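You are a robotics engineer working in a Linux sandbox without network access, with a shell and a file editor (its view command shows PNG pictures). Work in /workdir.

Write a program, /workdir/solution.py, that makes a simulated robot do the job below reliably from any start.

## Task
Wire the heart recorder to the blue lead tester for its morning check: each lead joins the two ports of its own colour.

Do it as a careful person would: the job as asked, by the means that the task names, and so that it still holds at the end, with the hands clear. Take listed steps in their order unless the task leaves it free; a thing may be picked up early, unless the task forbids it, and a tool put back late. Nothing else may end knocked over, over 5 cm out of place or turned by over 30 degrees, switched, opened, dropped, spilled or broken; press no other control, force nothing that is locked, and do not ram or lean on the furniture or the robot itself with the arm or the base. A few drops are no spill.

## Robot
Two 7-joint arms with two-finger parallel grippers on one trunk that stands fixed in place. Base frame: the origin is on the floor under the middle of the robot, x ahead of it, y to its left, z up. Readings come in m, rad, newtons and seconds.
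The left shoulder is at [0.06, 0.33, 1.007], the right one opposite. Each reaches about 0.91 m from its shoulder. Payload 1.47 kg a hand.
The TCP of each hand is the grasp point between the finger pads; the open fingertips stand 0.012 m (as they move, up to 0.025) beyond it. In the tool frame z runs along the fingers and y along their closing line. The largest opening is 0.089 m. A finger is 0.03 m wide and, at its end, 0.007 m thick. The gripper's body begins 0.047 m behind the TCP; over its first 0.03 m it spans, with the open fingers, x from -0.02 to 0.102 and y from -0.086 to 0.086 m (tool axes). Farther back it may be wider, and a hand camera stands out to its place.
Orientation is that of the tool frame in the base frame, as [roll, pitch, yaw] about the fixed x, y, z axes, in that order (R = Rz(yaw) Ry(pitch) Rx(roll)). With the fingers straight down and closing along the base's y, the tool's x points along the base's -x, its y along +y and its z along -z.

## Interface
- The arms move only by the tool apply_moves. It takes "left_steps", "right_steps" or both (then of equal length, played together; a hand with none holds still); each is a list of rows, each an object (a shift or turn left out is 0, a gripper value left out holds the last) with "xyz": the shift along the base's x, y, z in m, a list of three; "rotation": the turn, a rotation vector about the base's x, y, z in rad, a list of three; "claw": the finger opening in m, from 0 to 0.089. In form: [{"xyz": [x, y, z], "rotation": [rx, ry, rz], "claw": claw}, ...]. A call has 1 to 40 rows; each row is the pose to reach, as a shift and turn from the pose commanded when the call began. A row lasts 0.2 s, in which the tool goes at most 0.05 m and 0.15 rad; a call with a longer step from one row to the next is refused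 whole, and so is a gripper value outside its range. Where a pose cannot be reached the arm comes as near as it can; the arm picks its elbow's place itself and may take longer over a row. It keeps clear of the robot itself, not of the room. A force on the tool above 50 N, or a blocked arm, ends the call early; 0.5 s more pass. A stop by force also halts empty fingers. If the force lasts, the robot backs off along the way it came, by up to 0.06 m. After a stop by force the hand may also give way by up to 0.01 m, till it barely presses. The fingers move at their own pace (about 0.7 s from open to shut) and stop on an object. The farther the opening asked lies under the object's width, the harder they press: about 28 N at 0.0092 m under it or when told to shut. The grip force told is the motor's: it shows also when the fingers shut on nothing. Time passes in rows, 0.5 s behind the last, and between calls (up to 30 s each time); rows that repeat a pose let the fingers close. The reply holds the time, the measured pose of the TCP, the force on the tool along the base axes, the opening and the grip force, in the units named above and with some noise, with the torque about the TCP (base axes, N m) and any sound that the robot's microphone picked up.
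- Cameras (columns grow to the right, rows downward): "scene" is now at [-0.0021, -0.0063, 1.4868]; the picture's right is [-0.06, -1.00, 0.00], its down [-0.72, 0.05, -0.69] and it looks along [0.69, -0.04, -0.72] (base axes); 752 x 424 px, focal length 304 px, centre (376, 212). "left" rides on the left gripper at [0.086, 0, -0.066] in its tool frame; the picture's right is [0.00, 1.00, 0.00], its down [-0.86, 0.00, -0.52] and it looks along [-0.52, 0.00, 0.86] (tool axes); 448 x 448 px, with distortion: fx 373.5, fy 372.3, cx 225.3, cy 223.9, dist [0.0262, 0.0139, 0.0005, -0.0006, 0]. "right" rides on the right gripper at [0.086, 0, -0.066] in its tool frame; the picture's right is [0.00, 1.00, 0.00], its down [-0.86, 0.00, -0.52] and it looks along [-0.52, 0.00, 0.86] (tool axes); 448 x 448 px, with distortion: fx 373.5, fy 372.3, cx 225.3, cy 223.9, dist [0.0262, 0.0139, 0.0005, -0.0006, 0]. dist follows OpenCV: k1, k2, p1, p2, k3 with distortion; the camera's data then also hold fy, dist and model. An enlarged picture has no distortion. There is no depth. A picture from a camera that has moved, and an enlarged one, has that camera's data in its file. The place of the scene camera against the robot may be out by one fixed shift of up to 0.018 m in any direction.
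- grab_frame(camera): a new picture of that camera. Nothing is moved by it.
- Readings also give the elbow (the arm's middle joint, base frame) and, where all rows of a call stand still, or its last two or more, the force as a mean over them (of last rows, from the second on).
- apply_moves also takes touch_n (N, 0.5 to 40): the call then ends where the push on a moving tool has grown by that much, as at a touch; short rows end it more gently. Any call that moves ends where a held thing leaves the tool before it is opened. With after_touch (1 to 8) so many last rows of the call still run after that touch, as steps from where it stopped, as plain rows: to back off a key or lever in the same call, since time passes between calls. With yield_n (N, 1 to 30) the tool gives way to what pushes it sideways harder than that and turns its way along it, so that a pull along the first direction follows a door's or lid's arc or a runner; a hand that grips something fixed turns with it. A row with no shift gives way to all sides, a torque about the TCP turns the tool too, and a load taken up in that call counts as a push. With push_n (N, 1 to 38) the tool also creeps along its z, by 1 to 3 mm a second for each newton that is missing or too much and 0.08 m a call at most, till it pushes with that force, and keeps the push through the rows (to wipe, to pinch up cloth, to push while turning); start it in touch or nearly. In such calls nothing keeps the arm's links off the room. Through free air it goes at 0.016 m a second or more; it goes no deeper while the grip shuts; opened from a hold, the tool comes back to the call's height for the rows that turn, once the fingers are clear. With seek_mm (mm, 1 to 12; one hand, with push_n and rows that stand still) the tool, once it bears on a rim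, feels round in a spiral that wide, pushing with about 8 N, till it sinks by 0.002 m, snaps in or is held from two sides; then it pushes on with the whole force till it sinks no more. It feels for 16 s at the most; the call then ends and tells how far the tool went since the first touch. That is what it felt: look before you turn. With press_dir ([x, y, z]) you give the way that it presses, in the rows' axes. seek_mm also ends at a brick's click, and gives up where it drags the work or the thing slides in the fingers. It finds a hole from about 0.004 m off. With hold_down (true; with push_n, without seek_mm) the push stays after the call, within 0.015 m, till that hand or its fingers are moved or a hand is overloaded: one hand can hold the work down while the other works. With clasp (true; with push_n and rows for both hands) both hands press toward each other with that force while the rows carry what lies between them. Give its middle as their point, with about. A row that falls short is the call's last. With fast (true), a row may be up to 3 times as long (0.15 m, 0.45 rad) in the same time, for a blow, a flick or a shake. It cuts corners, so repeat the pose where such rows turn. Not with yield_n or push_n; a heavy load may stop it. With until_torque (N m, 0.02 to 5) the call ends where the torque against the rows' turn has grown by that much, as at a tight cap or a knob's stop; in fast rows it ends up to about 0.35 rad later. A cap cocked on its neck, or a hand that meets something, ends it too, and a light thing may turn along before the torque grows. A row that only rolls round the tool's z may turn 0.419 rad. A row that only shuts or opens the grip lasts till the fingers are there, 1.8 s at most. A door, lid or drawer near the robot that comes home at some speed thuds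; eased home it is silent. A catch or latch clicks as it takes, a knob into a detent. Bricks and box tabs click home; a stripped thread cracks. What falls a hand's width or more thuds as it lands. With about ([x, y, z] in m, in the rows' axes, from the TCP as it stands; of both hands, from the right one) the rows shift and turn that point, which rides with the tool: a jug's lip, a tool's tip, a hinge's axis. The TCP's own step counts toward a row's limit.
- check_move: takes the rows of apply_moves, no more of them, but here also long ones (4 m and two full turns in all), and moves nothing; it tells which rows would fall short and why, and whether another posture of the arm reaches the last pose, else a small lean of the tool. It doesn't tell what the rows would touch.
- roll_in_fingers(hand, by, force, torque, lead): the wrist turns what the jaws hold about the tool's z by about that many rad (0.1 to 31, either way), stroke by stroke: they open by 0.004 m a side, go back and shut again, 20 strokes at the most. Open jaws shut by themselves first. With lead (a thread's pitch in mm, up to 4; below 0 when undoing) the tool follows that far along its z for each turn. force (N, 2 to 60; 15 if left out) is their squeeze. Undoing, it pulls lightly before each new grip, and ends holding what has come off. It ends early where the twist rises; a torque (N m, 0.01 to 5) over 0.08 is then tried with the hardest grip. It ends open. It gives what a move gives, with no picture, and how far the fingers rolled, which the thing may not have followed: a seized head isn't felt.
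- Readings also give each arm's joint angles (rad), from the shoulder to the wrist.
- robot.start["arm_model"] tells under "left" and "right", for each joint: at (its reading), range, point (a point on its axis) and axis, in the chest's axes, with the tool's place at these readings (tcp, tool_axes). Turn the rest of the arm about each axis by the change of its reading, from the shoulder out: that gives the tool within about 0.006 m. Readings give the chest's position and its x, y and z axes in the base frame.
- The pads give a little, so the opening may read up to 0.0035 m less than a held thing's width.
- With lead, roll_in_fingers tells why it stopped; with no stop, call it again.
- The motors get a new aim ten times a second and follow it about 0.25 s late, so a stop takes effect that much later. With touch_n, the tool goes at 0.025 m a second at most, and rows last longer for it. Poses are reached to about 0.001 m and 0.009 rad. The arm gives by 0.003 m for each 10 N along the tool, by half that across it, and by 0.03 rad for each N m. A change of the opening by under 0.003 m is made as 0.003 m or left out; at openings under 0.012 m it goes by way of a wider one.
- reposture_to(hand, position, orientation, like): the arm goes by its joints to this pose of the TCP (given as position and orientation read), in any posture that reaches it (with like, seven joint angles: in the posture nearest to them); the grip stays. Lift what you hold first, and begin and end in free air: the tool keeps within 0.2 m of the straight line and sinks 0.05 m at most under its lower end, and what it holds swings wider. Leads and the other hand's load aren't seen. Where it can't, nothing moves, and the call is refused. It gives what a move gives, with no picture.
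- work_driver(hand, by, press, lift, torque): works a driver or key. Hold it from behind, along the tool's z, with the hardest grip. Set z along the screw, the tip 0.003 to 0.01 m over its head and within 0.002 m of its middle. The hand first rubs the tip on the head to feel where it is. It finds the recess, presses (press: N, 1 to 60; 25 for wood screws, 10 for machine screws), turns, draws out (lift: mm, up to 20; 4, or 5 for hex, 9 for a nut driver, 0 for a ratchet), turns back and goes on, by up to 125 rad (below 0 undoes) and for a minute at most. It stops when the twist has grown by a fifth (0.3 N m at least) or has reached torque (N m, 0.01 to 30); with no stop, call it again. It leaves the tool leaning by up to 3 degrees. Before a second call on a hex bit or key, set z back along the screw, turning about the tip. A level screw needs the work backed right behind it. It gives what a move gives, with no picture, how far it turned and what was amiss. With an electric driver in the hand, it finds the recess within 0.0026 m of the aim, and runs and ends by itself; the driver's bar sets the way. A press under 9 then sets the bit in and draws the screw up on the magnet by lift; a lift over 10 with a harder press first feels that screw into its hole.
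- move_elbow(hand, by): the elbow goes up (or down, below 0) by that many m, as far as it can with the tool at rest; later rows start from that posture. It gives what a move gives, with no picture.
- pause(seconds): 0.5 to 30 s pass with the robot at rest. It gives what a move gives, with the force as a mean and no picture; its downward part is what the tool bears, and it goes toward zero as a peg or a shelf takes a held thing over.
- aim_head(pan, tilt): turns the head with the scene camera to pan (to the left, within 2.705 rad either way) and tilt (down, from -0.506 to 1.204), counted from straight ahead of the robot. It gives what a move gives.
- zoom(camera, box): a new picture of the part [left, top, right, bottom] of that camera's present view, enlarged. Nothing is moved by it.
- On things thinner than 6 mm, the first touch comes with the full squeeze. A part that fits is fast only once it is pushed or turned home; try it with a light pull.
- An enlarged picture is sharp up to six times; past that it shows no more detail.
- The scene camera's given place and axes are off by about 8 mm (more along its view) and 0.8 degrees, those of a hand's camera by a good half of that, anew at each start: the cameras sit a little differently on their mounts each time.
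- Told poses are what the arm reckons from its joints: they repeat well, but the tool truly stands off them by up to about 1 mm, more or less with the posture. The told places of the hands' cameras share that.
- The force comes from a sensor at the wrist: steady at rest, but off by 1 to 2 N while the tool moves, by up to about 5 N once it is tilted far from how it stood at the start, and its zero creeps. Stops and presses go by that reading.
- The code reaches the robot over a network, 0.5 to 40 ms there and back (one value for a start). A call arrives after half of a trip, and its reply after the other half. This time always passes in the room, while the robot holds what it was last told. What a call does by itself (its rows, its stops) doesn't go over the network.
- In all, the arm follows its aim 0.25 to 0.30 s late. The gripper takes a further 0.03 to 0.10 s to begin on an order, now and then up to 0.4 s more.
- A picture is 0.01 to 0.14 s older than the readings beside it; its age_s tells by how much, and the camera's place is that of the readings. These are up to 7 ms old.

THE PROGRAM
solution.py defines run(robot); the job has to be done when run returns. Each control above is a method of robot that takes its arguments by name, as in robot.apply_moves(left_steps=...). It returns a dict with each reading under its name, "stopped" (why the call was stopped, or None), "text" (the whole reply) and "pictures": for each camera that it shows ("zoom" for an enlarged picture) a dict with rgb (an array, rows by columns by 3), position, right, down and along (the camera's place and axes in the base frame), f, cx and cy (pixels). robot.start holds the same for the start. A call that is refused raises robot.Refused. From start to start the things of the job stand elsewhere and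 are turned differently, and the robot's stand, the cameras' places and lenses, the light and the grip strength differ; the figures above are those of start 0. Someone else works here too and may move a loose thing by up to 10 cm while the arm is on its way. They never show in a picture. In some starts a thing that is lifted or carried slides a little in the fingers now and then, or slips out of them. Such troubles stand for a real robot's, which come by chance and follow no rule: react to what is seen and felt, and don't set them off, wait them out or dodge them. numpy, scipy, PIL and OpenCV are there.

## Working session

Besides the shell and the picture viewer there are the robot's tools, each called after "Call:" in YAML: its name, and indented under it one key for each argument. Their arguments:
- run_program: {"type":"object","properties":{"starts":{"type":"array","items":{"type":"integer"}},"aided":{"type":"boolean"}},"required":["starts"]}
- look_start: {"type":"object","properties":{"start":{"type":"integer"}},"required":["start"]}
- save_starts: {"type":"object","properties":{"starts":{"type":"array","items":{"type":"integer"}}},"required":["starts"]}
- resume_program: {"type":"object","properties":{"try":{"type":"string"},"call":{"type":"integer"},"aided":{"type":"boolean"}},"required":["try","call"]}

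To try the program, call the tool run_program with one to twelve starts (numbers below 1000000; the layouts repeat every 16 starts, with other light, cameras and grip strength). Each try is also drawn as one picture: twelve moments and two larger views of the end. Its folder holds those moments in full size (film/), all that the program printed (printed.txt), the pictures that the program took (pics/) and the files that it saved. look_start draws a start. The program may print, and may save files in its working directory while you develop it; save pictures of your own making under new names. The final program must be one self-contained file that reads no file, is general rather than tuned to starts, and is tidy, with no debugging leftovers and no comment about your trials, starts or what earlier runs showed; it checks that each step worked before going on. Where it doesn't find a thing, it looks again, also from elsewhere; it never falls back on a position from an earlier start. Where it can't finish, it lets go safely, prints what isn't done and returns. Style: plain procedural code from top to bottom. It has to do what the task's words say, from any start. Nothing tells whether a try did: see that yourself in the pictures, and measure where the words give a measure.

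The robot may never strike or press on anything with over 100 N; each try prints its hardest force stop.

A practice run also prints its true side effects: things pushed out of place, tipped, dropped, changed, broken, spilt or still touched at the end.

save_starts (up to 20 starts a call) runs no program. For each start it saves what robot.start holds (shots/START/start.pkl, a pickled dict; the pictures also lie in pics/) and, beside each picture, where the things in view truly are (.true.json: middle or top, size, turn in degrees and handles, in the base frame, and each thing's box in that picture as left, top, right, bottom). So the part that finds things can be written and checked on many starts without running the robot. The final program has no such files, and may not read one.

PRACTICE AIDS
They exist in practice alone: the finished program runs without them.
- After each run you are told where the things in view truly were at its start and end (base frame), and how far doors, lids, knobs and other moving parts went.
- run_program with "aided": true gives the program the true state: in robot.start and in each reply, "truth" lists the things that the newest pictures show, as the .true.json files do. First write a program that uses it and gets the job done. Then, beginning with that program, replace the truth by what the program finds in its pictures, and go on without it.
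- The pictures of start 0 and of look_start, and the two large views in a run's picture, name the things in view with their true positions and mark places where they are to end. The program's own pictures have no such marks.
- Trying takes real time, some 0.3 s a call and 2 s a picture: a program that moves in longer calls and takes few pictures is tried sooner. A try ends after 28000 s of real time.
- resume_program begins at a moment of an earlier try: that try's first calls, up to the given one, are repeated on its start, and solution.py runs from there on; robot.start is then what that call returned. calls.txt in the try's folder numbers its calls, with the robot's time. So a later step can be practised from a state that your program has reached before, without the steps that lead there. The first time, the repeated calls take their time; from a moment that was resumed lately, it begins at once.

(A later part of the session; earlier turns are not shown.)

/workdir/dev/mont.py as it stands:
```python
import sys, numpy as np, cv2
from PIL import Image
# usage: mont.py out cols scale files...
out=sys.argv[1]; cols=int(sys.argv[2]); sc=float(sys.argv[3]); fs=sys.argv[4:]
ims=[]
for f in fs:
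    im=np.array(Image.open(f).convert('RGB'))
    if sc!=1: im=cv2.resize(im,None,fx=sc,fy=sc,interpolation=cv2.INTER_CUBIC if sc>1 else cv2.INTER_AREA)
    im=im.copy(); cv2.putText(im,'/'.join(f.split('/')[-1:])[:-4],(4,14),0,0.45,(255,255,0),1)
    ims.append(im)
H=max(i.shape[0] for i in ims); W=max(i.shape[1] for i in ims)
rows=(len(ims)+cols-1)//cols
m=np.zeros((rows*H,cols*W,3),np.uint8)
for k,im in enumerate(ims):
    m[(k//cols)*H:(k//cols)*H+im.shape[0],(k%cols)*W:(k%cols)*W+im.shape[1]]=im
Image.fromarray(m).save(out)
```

```bash
cd /workdir; d=$(ls -d runs/* | tail -1); echo $d; cat $d/x.txt | cut -c1-150; python3 dev/mont.py dev/a.png 6 0.6 $d/pics/*zoom.png
```

```text
runs/017_start2
zero     pin  -3.8 -0.1  0.4 rot  0.2  0.1 -0.0 F   0.0  0.0  0.0 M   0   0   0 
in       pin  -1.6  0.2  0.2 rot  0.2  0.1 -0.0 F   0.1  0.1  0.0 M -11   3 -12 
in       pin   0.1 -0.4  0.1 rot  0.2  0.1 -0.0 F  -0.1  0.0  0.2 M  -0  14   9 
in       pin   2.1  0.1  0.1 rot  0.2  0.1 -0.0 F  -1.5 -0.6  0.6 M  15  -2  13 
in       pin   2.9 -0.0  0.4 rot  0.1  0.2 -0.1 F  -3.9 -1.1  1.0 M  -4 -45  -1 
in       pin   3.8 -0.2  0.1 rot  0.1  0.3 -0.1 F  -6.3 -1.4  1.8 M  23 -40  20 
in       pin   6.2 -0.0 -0.1 rot  0.1  0.3 -0.1 F  -4.8 -0.9  0.7 M -27 -15 -17 
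in       pin   7.1  0.0 -0.2 rot  0.1  0.5  0.0 F  -7.3 -0.9  1.4 M -26  13 -29 
in       pin   7.5  0.0 -0.7 rot  0.1  0.6  0.0 F  -8.9 -0.7  2.4 M -40  12 -25 
in       pin   7.6  0.1 -0.7 rot  0.1  0.7 -0.0 F  -9.3 -0.7  2.1 M -29  11 -24 
in       pin   7.6  0.1 -0.7 rot -0.0  0.8 -0.2 F -12.1 -1.5  3.1 M -39  14 -35 
   zoom [('red plug', [0.685, -0.202, 0.781], 61.0, 92), ('heart rec', [0.821, -0.134, 0.783], -88.0, 0), ('lead test', [0.79, -0.374, 0.783], -100.0,
in       pin   7.6  0.0 -0.8 rot  0.0  0.9 -0.0 F -14.1 -1.4  3.7 M -40  59 -29 
in       pin   7.7  0.1 -1.1 rot  0.0  1.1 -0.1 F -16.2 -1.1  4.4 M -55  67 -29 
in       pin   7.8  0.1 -1.1 rot  0.0  1.2  0.1 F -17.7 -1.0  4.2 M -48  74 -25 
   zoom [('red plug', [0.686, -0.202, 0.781], 53.0, 93), ('heart rec', [0.821, -0.134, 0.783], -88.0, 0), ('lead test', [0.79, -0.374, 0.783], -100.0,
in       pin   8.0  0.2 -1.3 rot -0.0  1.4  0.0 F -19.5 -0.9  4.8 M -37 105 -16 
in       pin   8.6  0.2 -1.7 rot  0.0  1.6  0.2 F -21.2 -1.0  5.5 M -43 182 -14 
   zoom [('red plug', [0.686, -0.202, 0.78], 48.0, 94), ('heart rec', [0.821, -0.134, 0.783], -88.0, 0), ('lead test', [0.79, -0.374, 0.783], -100.0, 
relax    pin   7.9  0.0  0.4 rot  0.2  0.0  0.2 F   1.5  1.0 -1.9 M -22   8  -6 
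   zoom [('red plug', [0.686, -0.202, 0.782], 88.0, 90), ('heart rec', [0.821, -0.134, 0.783], -88.0, 0), ('lead test', [0.79, -0.374, 0.783], -100.0,
         pin -22.7 -0.2 -0.1 rot  0.2  0.0  0.2 F  -0.5 -0.1  0.4 M  13  12  23 
         pin -22.3  0.0 -13.0 rot  0.2  0.0  0.2 F  -0.1 -0.1  0.7 M   1   1  12 
   zoom [('red plug', [0.686, -0.202, 0.781], 76.0, 92), ('heart rec', [0.821, -0.134, 0.783], -88.0, 0), ('lead test', [0.79, -0.374, 0.783], -100.0,
gap6.0   pin -22.5 -0.1 -13.2 rot  0.2  0.0  0.2 F  -0.4 -0.2  0.5 M   5   0  -3 
   zoom [('red plug', [0.686, -0.202, 0.781], 79.0, 92), ('heart rec', [0.821, -0.134, 0.783], -88.0, 0), ('lead test', [0.79, -0.374, 0.783], -100.0,
sh       pin -22.5 -0.1 -13.2 rot  0.2  0.1  0.1 F  -3.0 -0.0  1.0 M   0 -51   1 
sh       pin -22.4  0.0 -13.4 rot  0.2  0.2  0.1 F  -7.7 -0.4  2.4 M  -0 -90 -15 
sh       pin -22.5  0.0 -14.0 rot  0.2  0.3  0.1 F  -9.9 -0.3  3.2 M -13 -111  -8 
sh       pin -22.4  0.1 -14.1 rot  0.2  0.5  0.2 F -13.3 -0.2  3.5 M -25 -159 -23 
   zoom [('red plug', [0.686, -0.202, 0.781], 71.0, 93), ('heart rec', [0.821, -0.134, 0.783], -88.0, 0), ('lead test', [0.79, -0.374, 0.783], -100.0,
sh       pin -22.4  0.1 -14.4 rot  0.2  0.5  0.3 F -15.4 -0.2  4.1 M -14 -160 -13 
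sh       pin -22.5  0.0 -14.6 rot  0.1  0.7  0.2 F -20.4 -1.0  6.2 M  -5 -186  -4 
sh       pin -22.5  0.1 -14.6 rot  0.1  0.7  0.2 F -23.1 -1.0  7.4 M  -4 -187  -3 
sh       pin -22.5  0.1 -14.6 rot  0.1  0.8  0.2 F -25.2 -1.0  8.2 M  -4 -177 -15 
   zoom [('red plug', [0.686, -0.202, 0.78], 66.0, 94), ('heart rec', [0.821, -0.134, 0.783], -88.0, 0), ('lead test', [0.79, -0.374, 0.783], -100.0, 
sh       pin -22.4  0.1 -14.5 rot  0.1  1.0  0.2 F -30.1 -1.7 10.3 M  -8 -244  -9 
sh       pin -22.4  0.1 -14.5 rot  0.1  1.0  0.2 F -32.3 -1.6 11.2 M   1 -242 -11 
sh       pin -20.0 -0.1 -14.0 rot  0.1  1.0  0.2 F -31.8 -1.5 11.2 M  -2 -210  33 
sh       pin -20.0 -0.1 -14.0 rot  0.1  1.1  0.2 F -34.1 -1.5 12.2 M -21 -207  13 
   zoom [('red plug', [0.687, -0.202, 0.78], 66.0, 94), ('heart rec', [0.823, -0.134, 0.783], -88.0, 0), ('lead test', [0.79, -0.374, 0.783], -100.0, 
   zoom [('red plug', [0.687, -0.202, 0.78], 66.0, 94), ('heart rec', [0.823, -0.134, 0.783], -88.0, 0), ('lead test', [0.79, -0.374, 0.783], -100.0, 
         pin -20.0 -0.1 -14.1 rot  0.2  0.9  0.2 F -23.0 -1.1  7.4 M -11 -143  19 
         pin -24.8 -1.1 -12.9 rot -0.1  0.0  0.2 F   0.2  0.3  0.5 M -46   3 -49 
   zoom [('red plug', [0.687, -0.202, 0.781], 79.0, 92), ('heart rec', [0.823, -0.134, 0.783], -88.0, 0), ('lead test', [0.79, -0.374, 0.783], -100.0,
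```

View /workdir/dev/a.png

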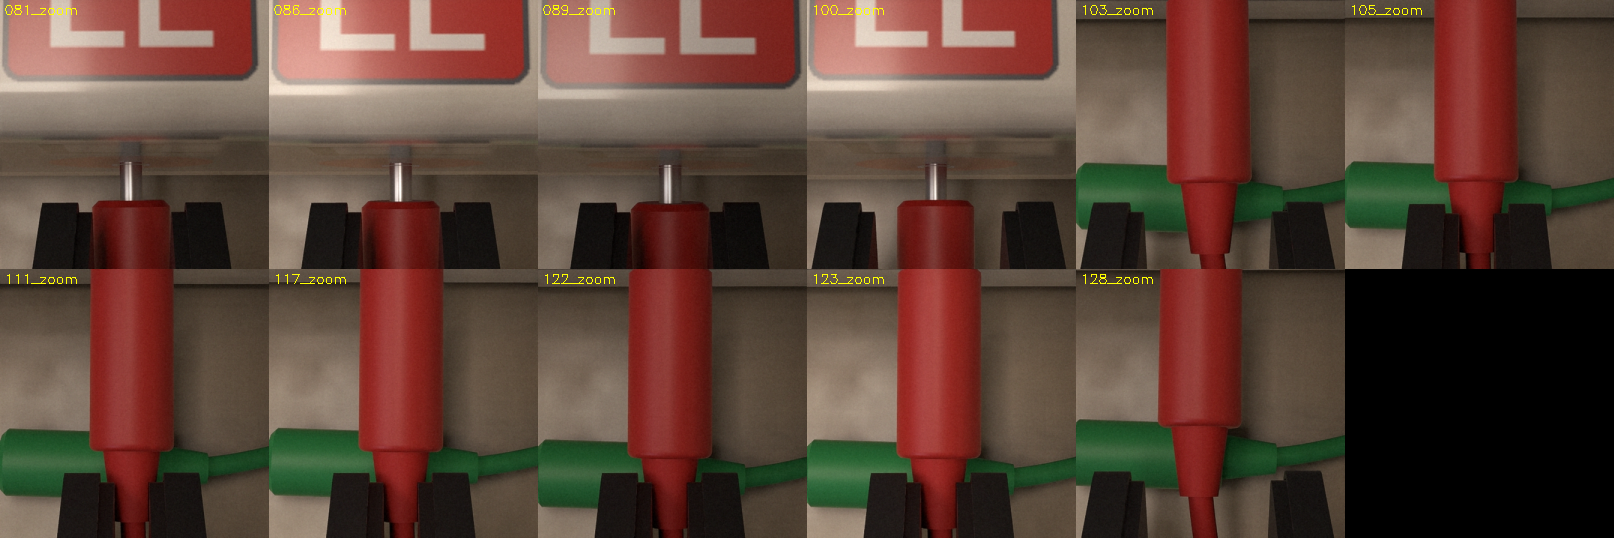

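```bash
cd /workdir; ls; ls src dev runs; wc -l src/*; cat build.sh; cat src/10_head.py src/20_motion.py
```

```text
__pycache__
build.sh
dev
pics
runs
shots
solution.py
src
start0
dev:
a.png
b.png
c1.py
e1.py
e2.py
e3.py
e4.py
e5.py
e6.py
e7.py
e8.py
exp_common.py
ik2.py
kin.py
lab.py
m1.py
m2.py
mont.py
montage.py
o1.txt
o2.txt
scene0.png
scene1.png
sum.py
t1.py
t2.py
t3.py
t4.py
t5.py
t6.py
t7.py
t8.py
tail.py
util.py
x1.py
x2.py
x_head.py

runs:
002_start0
003_start0
004_start0
005_start0
006_start0
007_start0
008_start0
009_start0
009_start2
009_start5
009_start8
010_start3
011_start3
012_start16
012_start17
012_start18
012_start19
013_start20
013_start21
013_start22
013_start23
013_start24
013_start25
013_start26
013_start27
013_start28
013_start29
013_start30
013_start31
014_start0
015_start0
015_start1
015_start2
015_start3
016_start2
017_start2

src:
10_head.py
20_motion.py
30_camera.py
40_panels.py
50_plugs.py
60_grasp.py
70_insert.py
80_run.py
   56 src/10_head.py
  108 src/20_motion.py
   79 src/30_camera.py
  119 src/40_panels.py
  128 src/50_plugs.py
  176 src/60_grasp.py
  100 src/70_insert.py
   84 src/80_run.py
  850 total
#!/bin/sh
cd /workdir; if [ "$1" = final ]; then cat src/*.py > solution.py; else cat src/*.py dev/tail.py > solution.py; fi
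python3 -m py_compile solution.py && wc -l solution.py
"""Wire the heart recorder to the lead tester: each lead joins the two ports of its own colour.

The right hand does the work. It leans back so that its camera looks straight down on the plug
that it holds. Lengths are in m, forces in N and angles in rad; `job` is a dict with the robot,
its last reply and what has been found so far.
"""
import itertools

import cv2
import numpy as np
from scipy.optimize import least_squares
from scipy.spatial.transform import Rotation

UP = np.array([0.0, 0.0, 1.0])
COLOURS = ("red", "green", "black", "white")
# What tells each colour from its surroundings, as weights on the logarithms of red, green and blue.
TINTS = np.array([[2.5, -2.5, 0], [-2.5, 2.5, 0], [-1.2, -1.2, -1.2], [1.2, 1.2, 1.2]], np.float32).T

# The bench and the two devices. The bench's height is only where the search begins; it is measured.
USUAL_BENCH = 0.74
RECORDER_SIZE = np.array([0.24, 0.21, 0.085])
TESTER_SIZE = np.array([0.14, 0.186, 0.085])
PORT_HEIGHT = 0.042
PORT_PITCH = 0.042
DISC_RADIUS = 0.013

# A plug, measured along its axis from the middle of its body.
PLUG_RADIUS = 0.006
PLUG_WIDTHS = (0.0110, 0.0137)
BODY_END = 0.014
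PIN_TIP = 0.028
SEATED_DEPTH = 0.009
# Patches that its colour fills and leaves bare from above: rear, front, right and left edge in mm.
PLUG_FILLS = ((-14, 14, 2, 6), (-14, 14, -6, -2), (9, 14, -5, 5), (-14, -9, -5, 5), (-30, -14, -2, 2))
PLUG_LEAVES = ((-14, 14, 6, 10), (-14, 14, -10, -6), (14, 20, 2.5, 7), (14, 20, -7, -2.5),
               (-22, -14, 4, 8), (-22, -14, -8, -4), (29, 35, -3, 3))

# The hand at its lean.
LEAN = np.radians(40)
WIDE_OPEN = 0.089
WRIST_BACK = 0.28
TWISTS = np.radians(np.arange(-48, 49, 8))
SAFE_HEIGHT = 0.13
FINGER_DROP = 0.0287
GRIP_AHEAD = 0.0054
BODY_AHEAD = 0.014
FINGERTIP = np.array([0.0150, 0, 0.0239])
# Its cross-sections: place along the tool's z, lowest x and half of the width with shut fingers.
HAND_SECTIONS = np.array([(-0.125, -0.057, 0.052), (-0.086, -0.057, 0.052), (-0.080, -0.020, 0.052), (-0.043, -0.020, 0.052),
                          (-0.035, -0.016, 0.031), (-0.021, -0.016, 0.018), (0.014, -0.016, 0.014), (0.025, -0.016, 0.007)])


# Where the hand looks down from, counted from the bench between the two rows of ports.
NEAR_STATIONS = ((-0.21, 0.17, 0.25), (-0.21, -0.02, 0.25), (-0.21, -0.21, 0.25))
FAR_STATIONS = ((-0.27, 0.08, 0.22), (-0.27, -0.12, 0.22), (-0.15, 0.30, 0.25), (-0.12, 0.08, 0.22), (-0.12, -0.12, 0.22),
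                (-0.15, -0.28, 0.25))

# ---------------------------------------------------------------- moving the arm

def level_axes(heading):
    """Columns: ahead along the heading, to its left, up."""
    return Rotation.from_euler("z", heading).as_matrix()


def leaning(heading):
    """Tool axes with the fingers pointing down and ahead, and the camera above their tips."""
    sin, cos = np.sin(LEAN), np.cos(LEAN)
    return level_axes(heading) @ np.array([[cos, 0, sin], [0, -1, 0], [sin, 0, -cos]])


def tool_pose(job):
    reply = job["reply"]
    return np.array(reply["right_position"]), Rotation.from_euler("xyz", reply["right_orientation"]).as_matrix()


def arm_places(job, joints):
    """TCP, tool axes, elbow and the tip of the elbow's housing at these joint angles."""
    model = job["robot"].start["arm_model"]["right"]
    turns = Rotation.from_rotvec(np.array(model["axis"]) * (joints - model["at"])[:, None]).as_matrix()
    axes, origin = np.array(job["reply"]["chest axes"]).T, np.array(job["reply"]["chest position"])
    for number, (point, turn) in enumerate(zip(np.array(model["point"]), turns)):
        if number == 3:
            elbow = origin + axes @ point
            housing = elbow - 0.125 * axes @ model["axis"][3]
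        origin = origin + axes @ (point - turn @ point)
        axes = axes @ turn
    return origin + axes @ model["tcp"], axes @ np.array(model["tool_axes"]).T, elbow, housing


def best_posture(job, position, axes):
    """Joint angles for a pose, with the elbow tucked in and the forearm untwisted; None if out of reach."""
    def misfit(joints):
        tcp, tool, elbow, housing = arm_places(job, joints)
        return np.r_[1000 * (tcp - position), 300 * Rotation.from_matrix(tool @ axes.T).as_rotvec(),
                     60 * max(0, job["right bound"] - min(housing[1], elbow[1] - 0.06)), 60 * max(0, elbow[1] + 0.16),
                     0.5 * joints[2], 1.5 * joints[4], 10 * max(0, abs(joints[6]) - 2.7)]

    if (position - WRIST_BACK * axes[:, 2])[1] - 0.06 < job["right bound"]:
        return None
    low, high = np.array(job["robot"].start["arm_model"]["right"]["range"]).T
    bearing = np.arctan2(position[1] + 0.33, position[0] - 0.06)
    twist = (bearing - np.arctan2(axes[1, 0], axes[0, 0]) + np.pi) % (2 * np.pi) - np.pi
    low[4], high[4] = -1.3, 1.3
    seed = np.clip([bearing + 0.3, 0.5, -0.4, 2.0, 0, 0.3, twist], low + 0.05, high - 0.05)
    fit = least_squares(misfit, seed, bounds=(low + 0.02, high - 0.02), xtol=1e-4, ftol=1e-4, max_nfev=80)
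    return fit.x if np.linalg.norm(fit.fun[:6]) < 1 and fit.cost < 6 else None


def swing(job, position, axes):
    """Go to a pose in free air by the joints, so that the elbow stays tucked in. Tells if it went."""
    joints = best_posture(job, position, axes)
    if joints is None:
        return False
    try:
        job["reply"] = job["robot"].reposture_to(
            hand="right", position=position.tolist(), like=joints.tolist(),
            orientation=Rotation.from_matrix(axes).as_euler("xyz").tolist())
    except job["robot"].Refused:
        return False
    return not job["reply"]["stopped"]


def travel(job, position, heading, hop=0.2):
    """Go to a leaning pose in hops that keep near the straight line. Tells if it got there."""
    here, tool = tool_pose(job)
    start = np.arctan2(tool[1, 0], tool[0, 0])
    count = int(np.ceil(max(np.linalg.norm(position - here), 0.12 * abs(heading - start), 0.001) / hop))
    if best_posture(job, position, leaning(heading)) is None:
        return False
    for part in np.arange(1, count + 1) / count:
        went = swing(job, here + part * (position - here), leaning(start + part * (heading - start)))
        if job["reply"]["stopped"]:
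            break
    return went


def nudge(job, shift, turn=(0, 0, 0), step=0.03, rest=0, claw=None, **options):
    """Shift and turn the tool along a straight line, in rows no longer than `step`."""
    count = int(np.clip(np.ceil(max(np.linalg.norm(shift) / step, np.linalg.norm(turn) / 0.12)), 1, 40 - rest))
    rows = []
    for part in np.minimum(np.arange(1, count + rest + 1) / count, 1):
        rows.append({"xyz": (part * np.array(shift)).tolist(), "rotation": (part * np.array(turn)).tolist()})
        if claw is not None:
            rows[-1]["claw"] = min(float(claw), WIDE_OPEN)
    job["reply"] = job["robot"].apply_moves(right_steps=rows, **options)
    return not job["reply"]["stopped"]


def glide(job, position, axes, **options):
    """Go straight to a nearby pose. Tells if nothing stopped the hand."""
    here, tool = tool_pose(job)
    return nudge(job, position - here, Rotation.from_matrix(axes @ tool.T).as_rotvec(), **options)


def set_claw(job, opening):
    nudge(job, (0, 0, 0), claw=opening)


def park_left_arm(job):
    shift = np.array([0.33, 0.38, 1.12]) - job["reply"]["left_position"]
    count = int(np.linalg.norm(shift) / 0.04) + 1
    job["reply"] = job["robot"].apply_moves(
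        left_steps=[{"xyz": (shift * row / count).tolist()} for row in range(1, count + 1)])
```

```bash
cd /workdir; cat src/60_grasp.py src/70_insert.py src/80_run.py
```

```text
# ---------------------------------------------------------------- taking a plug up and laying it down

def hand_points(opening):
    """Points all through the lower part of the hand, in tool axes."""
    z = np.linspace(HAND_SECTIONS[0, 0], HAND_SECTIONS[-1, 0], 26)[:, None, None]
    lowest, half_width = (np.interp(z, HAND_SECTIONS[:, 0], HAND_SECTIONS[:, column]) for column in (1, 2))
    x = np.linspace(0, 1, 5)[:, None] * (0.016 - lowest) + lowest
    y = np.linspace(-1, 1, 13) * (half_width + opening / 2)
    return np.stack(np.broadcast_arrays(x, y, z), -1).reshape(-1, 3)


def clearance(job, points):
    """How far these points stay from the devices and from the plugs in them, coming from above."""
    distances = []
    for place, axes, low, high in obstacles(job):
        local = (points - place) @ axes
        outside = np.maximum(np.maximum(low - local, 0) * [1, 1, 0], local - high)
        distances.append(np.linalg.norm(outside, axis=1).min())
    return min(distances)


def clutter_at(bench, points):
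    """How much of any lead's colour lies at a 2-D array of points; what wasn't seen counts a little."""
    cells = ((points - bench["points"][0, 0])[..., 1::-1] / bench["step"]).astype(np.float32)
    return cv2.remap(bench["clutter"], cells, None, cv2.INTER_LINEAR, borderValue=0.2)


def plan_grasp(job, plug, twist):
    """A grasp with the hand turned by `twist` against the plug. The cost grows with all that is in the way."""
    heading = (plug["heading"] + twist + np.pi) % (2 * np.pi) - np.pi
    axis, plug_left, _ = level_axes(plug["heading"]).T
    ahead, left, _ = level_axes(heading).T
    backwards = np.cos(twist) < 0
    pinch = plug["middle"] - (0 if backwards else BODY_AHEAD - GRIP_AHEAD) * axis
    position = np.r_[(pinch - GRIP_AHEAD * ahead)[:2], job["bench"] + FINGER_DROP]
    opening = 2 * (PLUG_RADIUS / abs(np.cos(twist)) + 0.012 * abs(np.tan(twist)) + 0.0035)
    room = clearance(job, position + hand_points(opening) @ leaning(heading).T)
    ground = grid(pinch, steps(ahead, 0.007, 0.001), steps(left, opening / 2 + 0.008, 0.001))
    beside = np.abs((ground - pinch) @ plug_left) > PLUG_RADIUS + 0.002
    clutter = np.maximum(clutter_at(plug["bench"], ground)[beside] - 0.3, 0).sum() / 8
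    cost = clutter + 5 * abs(np.sin(twist)) + 8 * backwards + 300 * max(0, 0.012 - room) + 100 * (room < 0.003)
    return {"position": position, "heading": heading, "opening": opening, "backwards": backwards, "clutter": clutter,
            "cost": cost}


def best_grasp(job, plug):
    """The cheapest grasp within the arm's reach, or None."""
    grasps = sorted((plan_grasp(job, plug, twist) for twist in np.r_[TWISTS, TWISTS + np.pi]), key=lambda grasp: grasp["cost"])
    for grasp in grasps:
        if grasp["cost"] < 100 and best_posture(job, grasp["position"], leaning(grasp["heading"])) is not None:
            return grasp
    return None


def finger_drop(opening):
    """How far the fingers reach below the TCP; they draw back as they open."""
    return FINGER_DROP - 0.010 * (opening ** 2 - (2 * PLUG_RADIUS) ** 2) / WIDE_OPEN ** 2


def touch_down(job, depth):
    """Sink slowly till the fingers touch. Gives the height of their tips, or None if nothing was felt."""
    if nudge(job, -depth * UP, step=0.0015, touch_n=2.5):
        return None
    return tool_pose(job)[0][2] - finger_drop(job["reply"]["right_finger_gap"])


def feel_bench(job, benches):
    """Touch a bare spot of the bench. All that the camera saw stands higher or lower by what this shows."""
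    spots = [(clutter_at(bench, grid(spot, steps([1, 0, 0], 0.012, 0.001), steps([0, 1, 0], 0.018, 0.001))).sum(), spot)
             for panel in job["panels"] for bench in benches
             for spot in grid(panel["middle"] - level_axes(panel["heading"])[:, 0] * 0.09, steps([1, 0, 0], 0.04, 0.01),
                              steps([0, 1, 0], 0.06, 0.01)).reshape(-1, 3)]
    spot = min(spots, key=lambda entry: entry[0])[1]
    set_claw(job, 2 * PLUG_RADIUS)
    if not travel(job, np.r_[spot[:2], job["bench"] + 0.11], 0):
        return False
    nudge(job, (FINGER_DROP - 0.09) * UP, touch_n=3)
    height = touch_down(job, 0.04)
    nudge(job, 0.09 * UP)
    if height is None:
        return False
    rise = height - job["bench"]
    job["bench"] = height
    job["mount"][:3] += rise * UP @ benches[0]["view"]["axes"]
    for panel in job["panels"]:
        panel["middle"][2] += rise
    return True


def held_width(job):
    return job["reply"]["right_finger_gap"]


def take_plug(job, grasp):
    """Pinch the plug where it lies. Gives "firm" for a hold fit to plug with, "loose" for a lesser one, or None."""
    axes = leaning(grasp["heading"])
    if not travel(job, grasp["position"] + 0.09 * UP, grasp["heading"]):
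        return None
    set_claw(job, grasp["opening"])
    if not glide(job, grasp["position"] + 0.018 * UP, axes, touch_n=4):
        return None
    glide(job, grasp["position"] + 0.016 * UP, axes, rest=1)
    height = touch_down(job, 0.022)
    if height is None or height > job["bench"] + 0.009:
        return None
    on_bench = height < job["bench"] + 0.002
    nudge(job, (FINGER_DROP - finger_drop(grasp["opening"]) + 0.0008) * UP)
    set_claw(job, 0)
    job["hang"] = tool_pose(job)[0][2] - height - PLUG_RADIUS
    if on_bench and held_width(job) > PLUG_WIDTHS[1]:
        on_bench = False
        set_claw(job, grasp["opening"])
        nudge(job, 0.0035 * UP)
        set_claw(job, 0)
    if held_width(job) < 0.004:
        return None
    return "firm" if on_bench and not grasp["backwards"] and holds_plug(job) else "loose"


def holds_plug(job):
    return PLUG_WIDTHS[0] < held_width(job) < PLUG_WIDTHS[1]


def let_go(job):
    """Open a little and rise clear of the devices."""
    set_claw(job, max(held_width(job), 2 * PLUG_RADIUS) + 0.008)
    nudge(job, max(0.02, job["bench"] + SAFE_HEIGHT - tool_pose(job)[0][2]) * UP)


def carry(job, position, heading):
    """Lift the held plug just enough to clear all in the way, and take it to above a pose. Tells if it got there."""
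    here, tool = tool_pose(job)
    start = np.arctan2(tool[1, 0], tool[0, 0])
    body = np.vstack([hand_points(2 * PLUG_RADIUS), steps([1, 0, 0], 0.045, 0.005) @ leaning(0) - FINGER_DROP * UP @ leaning(0)])
    for height in job["bench"] + np.array([0.085, 0.10, SAFE_HEIGHT]):
        path = [np.r_[(here + part * (position - here))[:2], height] + body @ leaning(start + part * (heading - start)).T
                for part in np.linspace(0, 1, 9)]
        if clearance(job, np.vstack(path)) > 0.012:
            break
    width = held_width(job)
    nudge(job, (height - here[2]) * UP, step=0.01, touch_n=5)
    return held_width(job) > width / 2 and travel(job, np.r_[position[:2], height], heading, hop=0.06)


def lay_down(job, benches, backwards=False):
    """Lay the held plug on the barest spot nearby, where it can be taken squarely."""
    here, tool = tool_pose(job)
    start = np.arctan2(tool[1, 0], tool[0, 0])
    panel = min(job["panels"], key=lambda panel: np.linalg.norm(panel["middle"] - here))
    spots = grid(panel["middle"] - level_axes(panel["heading"])[:, 0] * 0.115, steps([1, 0, 0], 0.04, 0.01),
                 steps([0, 1, 0], 0.16, 0.01)).reshape(-1, 3)
    spots = spots[np.argsort(np.linalg.norm((spots - here)[:, :2], axis=1))[:120]]
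    choices = []
    for heading in np.radians([-90, 90] if backwards else [-90, -45, 0, 45, 90]):
        ahead, left, _ = level_axes(heading).T
        for spot in spots:
            ground = grid(spot, steps(ahead, 0.03, 0.002), steps(left, 0.022, 0.002))
            clutter = min(clutter_at(bench, ground).mean() for bench in benches)
            choices.append((10 * clutter + 10 * np.linalg.norm((spot - here)[:2]) + 0.4 * abs(heading - start), spot, heading))
    for _, spot, heading in sorted(choices, key=lambda choice: choice[0]):
        position = np.r_[spot[:2], job["bench"] + FINGER_DROP] - BODY_AHEAD * level_axes(heading)[:, 0]
        if clearance(job, position + np.vstack([hand_points(0.03), [0.04, 0, 0.04]]) @ leaning(heading).T) > 0.015:
            carry(job, position, heading)
            break
    put_down(job)


def put_down(job):
    """Sink till the held plug or the fingers rest on something, and let go."""
    if held_width(job) > 0.002:
        if nudge(job, (job["bench"] + FINGER_DROP + 0.015 - tool_pose(job)[0][2]) * UP, step=0.004, touch_n=4):
            touch_down(job, 0.018)
        nudge(job, 0.001 * UP)
    let_go(job)


# ---------------------------------------------------------------- plugging in

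def pin_place(job, panel, colour):
    """The tip of the held pin from the middle of a port: into it, to the left and up."""
    tcp = (tool_pose(job)[0] - port_place(panel, colour)) @ level_axes(panel["heading"])
    return tcp + [BODY_AHEAD + PIN_TIP, 0, -job["hang"]]


def tcp_for_pin(job, panel, colour, pin):
    return port_place(panel, colour) + level_axes(panel["heading"]) @ (np.array(pin) - [BODY_AHEAD + PIN_TIP, 0, -job["hang"]])


def move_pin(job, panel, colour, pin, **options):
    return glide(job, tcp_for_pin(job, panel, colour, pin), leaning(panel["heading"]), **options)


def felt_force(job):
    return np.array(job["reply"].get("right_mean force", job["reply"]["right_force"]))


def press(job, panel, colour, force, limit):
    """Creep till the pin pushes with this force (pulls, below 0) or passes a depth. Gives the depth reached.

    The hand gives way to the sides, so that the pin doesn't jam.
    """
    axes = level_axes(panel["heading"])
    way = np.sign(force + (felt_force(job) - job["zero force"]) @ axes[:, 0])
    for _ in range(20):
        felt = (felt_force(job) - job["zero force"]) @ axes
        missing = way * (force + felt[0])
        if missing < 0.7 or way * (pin_place(job, panel, colour)[0] - limit) > 0 or not holds_plug(job):
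            break
        aside = np.clip(felt[1:] / 8000, -0.0004, 0.0004) * (np.abs(felt[1:]) > 0.7)
        nudge(job, axes @ np.r_[way * min(0.0003 + missing / 2800, 0.002), aside], rest=2)
    return pin_place(job, panel, colour)[0]


def face_port(job, panel, colour):
    """Bring the held plug in front of its port, and see exactly where that is. Tells if all is ready."""
    for _ in range(3):
        if not carry(job, tcp_for_pin(job, panel, colour, (-0.05, 0, 0)), panel["heading"]):
            return False
        view = take_view(job)
        if not track_panel(job, [view], panel) and colour in refit_panel(job, [view], panel, colour):
            break
    else:
        return False
    if not move_pin(job, panel, colour, (-0.03, 0, 0), step=0.005, touch_n=4):
        return False
    nudge(job, (0, 0, 0), rest=2)
    job["zero force"] = felt_force(job)
    return holds_plug(job) and colour in refit_panel(job, [take_view(job)], panel, colour)


def find_hole(job, panel, colour):
    """Feel the face beside the hole, then try spots till the pin sinks in. Gives the face's depth, or None."""
    if not move_pin(job, panel, colour, (-0.012, 0.0055, 0), step=0.004, touch_n=3):
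        return None
    if move_pin(job, panel, colour, (0.005, 0.0055, 0), step=0.0015, touch_n=2.5):
        return None
    face = press(job, panel, colour, 3.5, 0.006)
    spots = [np.array([left, up + left % 0.003 / 2]) for left in np.arange(-2, 3) * 0.0015 for up in np.arange(-5, 6) * 0.0015]
    spots.sort(key=lambda spot: np.linalg.norm(spot / [1, 2.2]))
    for spot in spots[:30]:
        nudge(job, -0.0045 * level_axes(panel["heading"])[:, 0])
        move_pin(job, panel, colour, np.r_[face - 0.003, job["aim"] + spot], rest=1)
        move_pin(job, panel, colour, np.r_[face + 0.001, job["aim"] + spot], step=0.002, rest=2)
        if press(job, panel, colour, 3.5, face + 0.003) > face + 0.0015:
            return face
        if not holds_plug(job):
            break
    return None


def push_home(job, panel, colour, face):
    """Push the pin in, harder each time, till it holds against a light pull. Tells if it does."""
    for force in (12, 16, 20):
        seated = press(job, panel, colour, force, face + SEATED_DEPTH + 0.0025)
        pulled = press(job, panel, colour, -7, seated - 0.003)
        if seated > face + SEATED_DEPTH - 0.0025 and pulled > seated - 0.002 and holds_plug(job):
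            press(job, panel, colour, 6, seated + 0.001)
            press(job, panel, colour, 0.5, seated - 0.002)
            job["aim"] = (job["aim"] + pin_place(job, panel, colour)[1:]) / 2
            return True
    return False


def plug_in(job, panel, colour):
    """Put the held plug into its port and let go. Where that fails, back off with it. Tells if it is in."""
    if not face_port(job, panel, colour):
        return False
    face = find_hole(job, panel, colour)
    if face is not None and push_home(job, panel, colour, face):
        panel["plugged"].append(colour)
        let_go(job)
        return True
    nudge(job, -0.03 * level_axes(panel["heading"])[:, 0], step=0.004)
    return False


# ---------------------------------------------------------------- the job

def panel_for(job, plug):
    """The device that this end of the lead points to, of those that still lack its colour."""
    pointed_at = plug["middle"][1] + 0.15 * np.sin(plug["heading"])
    return min(open_panels(job, plug["colour"]), key=lambda panel: abs(port_place(panel, plug["colour"])[1] - pointed_at))


def hindrance(job, plug, other):
    """How much harder the other plug is to take once this one is in its port."""
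    panel = panel_for(job, plug)
    before = min(plan_grasp(job, other, twist)["cost"] for twist in TWISTS)
    panel["plugged"].append(plug["colour"])
    after = min(plan_grasp(job, other, twist)["cost"] for twist in TWISTS)
    panel["plugged"].pop()
    left, right = (port_place(device, plug["colour"])[1] for device in job["panels"])
    under_lead = right - 0.02 < other["middle"][1] < left + 0.02
    return after - before + 1.5 * under_lead


def next_plug(job, plugs):
    """The plug to take next, and whether it is only to be moved out of the way; None if none can be taken.

    Those go first that lie clear of cables, weren't missed before and hinder the others least.
    """
    plugs = [dict(plug, grasp=best_grasp(job, plug)) for plug in plugs]
    plugs = [plug for plug in plugs if plug["grasp"] is not None]
    choices = []
    for plug in plugs:
        harms = [0 if other is plug else hindrance(job, plug, other) for other in plugs]
        misses = sum(np.linalg.norm(place - plug["middle"]) < 0.02 for place in job["missed"])
        cost = plug["grasp"]["clutter"] + sum(harms) + 4 * misses + 20 * max(0, 0.45 - plug["score"]) - 20 * plug["middle"][0]
        shuts_in = max(harms) > 50
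        choices.append((cost, plugs[np.argmax(harms)] if shuts_in else plug, shuts_in))
    return min(choices, key=lambda choice: choice[0])[1:] if choices else None


def wire_plug(job, plug, only_move, benches):
    """One go at a plug: look closely, take it, and plug it in, or else lay it where it can be taken better."""
    job["missed"].append(plug["middle"])
    plug = look_closely(job, plug)
    grasp = plug and best_grasp(job, plug)
    if grasp is None:
        return
    hold = take_plug(job, grasp)
    if hold == "firm" and not only_move and plug_in(job, panel_for(job, plug), plug["colour"]):
        return
    if hold is not None and held_width(job) > 0.002:
        lay_down(job, benches, grasp["backwards"])
    else:
        let_go(job)


def wire_leads(job):
    if not find_panels(job):
        print("Not done: the two rows of ports weren't found.")
        return
    if not feel_bench(job, survey(job, NEAR_STATIONS)):
        print("Not done: the bench wasn't felt where it was seen.")
        return
    for _ in range(30):
        benches = survey(job, NEAR_STATIONS)
        if not any(open_panels(job, colour) for colour in COLOURS):
            print("Done: each lead joins the two ports of its colour.")
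            return
        choice = next_plug(job, loose_plugs(job, benches))
        if choice is None:
            benches += survey(job, FAR_STATIONS)
            choice = next_plug(job, loose_plugs(job, benches))
        if choice is None:
            break
        wire_plug(job, *choice, benches)
    for colour in COLOURS:
        for panel in open_panels(job, colour):
            print(f"Not done: the {colour} lead isn't in the {panel['name']}.")


def run(robot):
    job = {"robot": robot, "reply": robot.start, "right bound": -0.40, "mount": np.zeros(6), "bench": USUAL_BENCH,
           "aim": np.zeros(2), "missed": []}
    park_left_arm(job)
    wire_leads(job)
```

```bash
cd /workdir; cat dev/x_head.py dev/x1.py dev/x2.py dev/tail.py dev/sum.py
```

```text
def show(job,tag=''):
    r=job['reply']; p=job['P']; A=level_axes(p['heading'])
    F=(felt_force(job)-job['zero force'])@A; T=(np.array(r['right_ft_torque'])-job['zero torque'])@A
    pos,tool=tool_pose(job); rot=np.degrees(Rotation.from_matrix(tool@leaning(p['heading']).T).as_rotvec()@A)
    M=T-np.cross([0.036,0,-job['hang']],F)
    snd=[l for l in r['text'].split('\n') if 'heard' in l]
    print('%-8s pin %5.1f %4.1f %4.1f rot %4.1f %4.1f %4.1f F %5.1f %4.1f %4.1f M %3.0f %3.0f %3.0f'%(tag,*(pin_place(job,p,job['C'])*1000),*rot,*F,*(M*1000)),*snd,r['stopped'] or '',file=LOG)
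    return F
LOG=open('x.txt','w')
def setup(robot,middle,heading,order,colour,hang,zero=(0,0,0)):
    p={'middle':np.array(middle),'heading':heading,'order':order,'plugged':[]}
    return {'robot':robot,'reply':robot.start,'P':p,'C':colour,'hang':hang,'zero force':np.array(zero,float),'zero torque':np.zeros(3)}
def st(job,d,rot=(0,0,0),tag='',**k):
    A=level_axes(job['P']['heading']); w=A@np.radians(rot); r=A@[0.036,0,-job['hang']]
    nudge(job,A@np.array(d)/1000-np.cross(w,r),w,rest=2,**k); return show(job,tag)
def out(job,pin=(-0.004,0,0)):
    for _ in range(14):
        if pin_place(job,job['P'],job['C'])[0]<-0.001: break
        st(job,(-3,0,0),tag='out')
    move_pin(job,job['P'],job['C'],pin,rest=2); move_pin(job,job['P'],job['C'],pin,rest=2)
    job['zero force']=felt_force(job); job['zero torque']=np.array(job['reply']['right_ft_torque']); show(job,'zero')
def until(job,F):
    for _ in range(20):
        f=st(job,(2 if -(felt_force(job)-job['zero force'])[0]<F-5 else 1,0,0),tag='in')
        if -f[0]>F or pin_place(job,job['P'],job['C'])[0]>0.016: break
def zoom(job,box=[164,180,284,300]):
    r=job['robot'].zoom(camera='right',box=box)
    print('   zoom',[(t['name'][:9],t['centre'],t['yaw'],t['tilt']) for t in r['truth'] if t['name']==job['C']+' plug' or 'recorder' in t['name'] or 'tester' in t['name']],file=LOG)
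def run(robot):
    job=setup(robot,[0.703,-0.1394,0.7823],0.0304,('white','black','green','red'),'red',0.0231)
    nudge(job,(0,0,0),rest=2)
    out(job)
    robot.zoom(camera='right',box=[164,180,284,300])
    until(job,11)
    robot.zoom(camera='right',box=[164,180,284,300])
    for name,d,rot in (('up',(0,0,1),(0,0,0)),('left',(0,1,0),(0,0,0)),('pitch',(0,0,0),(0,1,0)),('yaw',(0,0,0),(0,0,1))):
        for s in (1,1,-1,-1,-1,-1,1,1):
            f=st(job,s*np.array(d),s*np.array(rot),tag='%s%+d'%(name,s))
            if -f[0]<9 and pin_place(job,job['P'],job['C'])[0]<0.0145: st(job,(1,0,0),tag='more')
    robot.zoom(camera='right',box=[164,180,284,300])
    until(job,14)
    robot.zoom(camera='right',box=[164,180,284,300])
    out(job)
    LOG.close()
def run(robot):
    job=setup(robot,[0.703,-0.1394,0.7823],0.0304,('white','black','green','red'),'red',0.0231)
    nudge(job,(0,0,0),rest=2)
    out(job)
    until(job,12); zoom(job)
    until(job,17); zoom(job)
    until(job,21); zoom(job)
    press(job,job['P'],'red',0.5,0); show(job,'relax')
    set_claw(job,0.018); zoom(job)
    st(job,(-30,0,0)); st(job,(0,0,-13.5)); zoom(job)
    set_claw(job,0); show(job,'gap%.1f'%(held_width(job)*1000)); zoom(job)
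    for k in range(22):
        f=st(job,(1.5,0,0),tag='sh')
        if k%4==3: zoom(job)
        if -f[0]>34: break
    zoom(job)
    st(job,(-5,0,0)); set_claw(job,0.018); st(job,(-15,0,0)); zoom(job)
    LOG.close()


# ---- development logging
import pickle as _pk, time as _tm, traceback as _tb
_LOG=open('log.txt','w'); _VIEWS=[]; _D=[0]; _N=[0]
def _f(v):
    if isinstance(v,dict): return '{'+', '.join('%s:%s'%(k,_f(x)) for k,x in v.items() if k in('colour','middle','heading','score','cost','clutter','opening','backwards','name','position'))+'}'
    if isinstance(v,np.ndarray): return str(np.round(v,4).tolist()) if v.size<8 else 'arr'
    if isinstance(v,(float,np.floating)): return '%.4f'%v
    if isinstance(v,(list,tuple)): return '['+', '.join(_f(x) for x in v)+']'
    return str(v)
def _w(*a):
    print('  '*_D[0]+' '.join(map(str,a)),file=_LOG); _LOG.flush()
def _wrap(name,args=True):
    fn=globals()[name]
    def g(job,*a,**k):
        _w('>',name,*[_f(x) for x in a if args],'#%d t=%.1f'%(_N[0],job['reply']['time_s'])); _D[0]+=1
        try: r=fn(job,*a,**k)
        finally: _D[0]-=1
        _w('<',name,_f(r) if name!='survey' else len(r))
        if name in('find_panels','feel_bench'): _w('  state',_f(job['mount']*1000),_f(job['bench']),_f(job.get('panels',[])))
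        if name=='take_plug': _w('  hang',_f(job.get('hang')),'gap',held_width(job))
        if name=='push_home': _w('  aim',_f(job['aim']*1000))
        if name=='press': _w('  pin',np.round(pin_place(job,a[0],a[1])*1000,1).tolist(),'F',np.round((felt_force(job)-job['zero force'])@level_axes(a[0]['heading']),1).tolist())
        return r
    globals()[name]=g
def _wrap1(name):
    fn=globals()[name]
    def g(job,*a,**k):
        r=fn(job,*a,**k); _w('=',name,_f(r),*([_f(a[1])] if name in('refit_panel','track_panel') else []),*(['d=%.4f'%(r-job['bench'])] if name=='touch_down' and r else [])); return r
    globals()[name]=g
for _n in ('find_panels','survey','feel_bench','wire_plug','lay_down','face_port','find_hole','push_home','plug_in','put_down','let_go'): _wrap(_n,False)
for _n in ('look_closely','take_plug','carry'): _wrap(_n)
for _n in ('loose_plugs','touch_down','refit_panel','next_plug'): _wrap1(_n)
_press=press
def press(job,panel,colour,force,limit):
    job['_trace']=(panel,colour,[])
    r=_press(job,panel,colour,force,limit); tr=job.pop('_trace')[2]
    _w('press %.1f lim %.1f ->'%(force,limit*1000),np.round(pin_place(job,panel,colour)*1000,1).tolist(),' '.join(tr)); return r
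_nudge=nudge
def nudge(job,*a,**k):
    r=_nudge(job,*a,**k)
    if '_trace' in job:
        p,c,t=job['_trace']; t.append('%.1f:%.1f,%.1f,%.1f'%(pin_place(job,p,c)[0]*1000,*((felt_force(job)-job['zero force'])@level_axes(p['heading']))))
    return r
_track=track_panel
def track_panel(job,views,panel):
    b=panel['middle'].copy(); r=_track(job,views,panel)
    if r: _w('!! TRACK moved',_f(b),_f(panel))
    return r
_bp=best_posture
class _R:
    def __init__(s,rb): s.rb=rb; s.start=rb.start; s.Refused=rb.Refused
    def __getattr__(s,n):
        fn=getattr(s.rb,n)
        def g(**k):
            _N[0]+=1
            try: r=fn(**k)
            except s.rb.Refused as e: _w('!! REFUSED',n,e); raise
            if n in('grab_frame','zoom'):
                _VIEWS.append((_N[0],{k2:v for k2,v in list(r['pictures'].values())[0].items() if k2!='rgb'},r.get('truth'),{k2:_JOB[0].get(k2) for k2 in()} )); _w('pic',_N[0])
                if r.get('truth'): _w('  TRUTH',[(t['name'],t['centre'],t.get('yaw'),t.get('tilt')) for t in r['truth'] if 'plug' in t['name'] or 'tester' in t['name'] or 'recorder' in t['name']])
            else:
                ex=[l for l in r['text'].split('\n') if any(w in l for w in('leant','out of reach','sound','heard','slid','left the','thud','click'))]
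                if ex or (r['stopped'] and 'as was asked' not in r['stopped']): _w('!! #%d'%_N[0],n,r['right_position'],r['right_force'],r['right_finger_gap'],r['stopped'],ex)
            return r
        return g
_JOB=[{}]; _T0=_tm.time()
_wl=wire_leads
def wire_leads(job):
    _JOB[0]=job
    try: return _wl(job)
    finally:
        _pk.dump({k:v for k,v in job.items() if k not in('robot','reply')},open('job.pkl','wb'))
        _w('END t=%.1f calls=%d real=%.0f cpu=%.0f'%(job['reply']['time_s'],_N[0],_tm.time()-_T0,_tm.process_time()))
_run=run
def run(robot):
    try: _run(_R(robot))
    except Exception: _w(_tb.format_exc()); raise
import sys,re,glob
# one line for each go at a plug
for d in sys.argv[1:]:
  for f in sorted(glob.glob('/workdir/runs/%s*/log.txt'%d)):
    print('==',f.split('/')[-2]); cur=None; probes=0
    for l in open(f):
        s=l.strip()
        g=lambda k:(re.search(k+r':(\[[^\]]*\]|[^,}]*)',s) or [0,'?'])[1]
        if s.startswith('= next_plug'):
            cur=['%-5s'%g('colour'),'%s'%g('middle')[:-9].replace('0.','.')+']','MOVE' if s.endswith('True]') else '']; probes=0
            if 'None' in s[:20]: print('  no plug'); cur=None
        elif s.startswith('> wire_plug'): cur.append(s.split()[2])
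        elif s.startswith('< look_closely'): cur.append('nolook' if 'None' in s else 's'+g('score')[1:4]); h=g('heading')
        elif s.startswith('> take_plug'): cur.append('h%d tw%d c%s/%s'%(float(h)*57.3,(float(g('heading'))-float(h))*57.3,g('clutter')[:3],g('cost')[:4]))
        elif s.startswith('= touch_down') and cur is not None: cur.append('z'+(s.split('d=')[1][:7] if 'd=' in s else 'None'))
        elif s.startswith('< take_plug'): cur.append(s.split()[2])
        elif s.startswith('hang'): cur.append('g'+s.split()[3])
        elif s.startswith('< face_port') and 'False' in s: cur.append('NOFACE')
        elif s.startswith('< carry') and 'False' in s: cur.append('NOCARRY')
        elif s.startswith('press 3.5'): probes+=1
        elif s.startswith('< find_hole'): cur.append('p%d face%s'%(probes-1,s.split()[2]))
        elif re.match(r'press (1\d|2\d|-\d)',s): cur.append('%s>%s'%(s.split()[1][:-2],s.split('[')[1].split(',')[0]))
        elif s.startswith('< plug_in'): cur.append('OK' if 'True' in s else 'FAIL')
        elif s.startswith('> lay_down'): cur.append('LAY')
        elif s.startswith('< wire_plug'): print('  ',*cur); cur=None
        elif s.startswith('!!') or s.startswith('END') or 'Error' in s or s.startswith('Refused'): print('    ',s[:230])
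```

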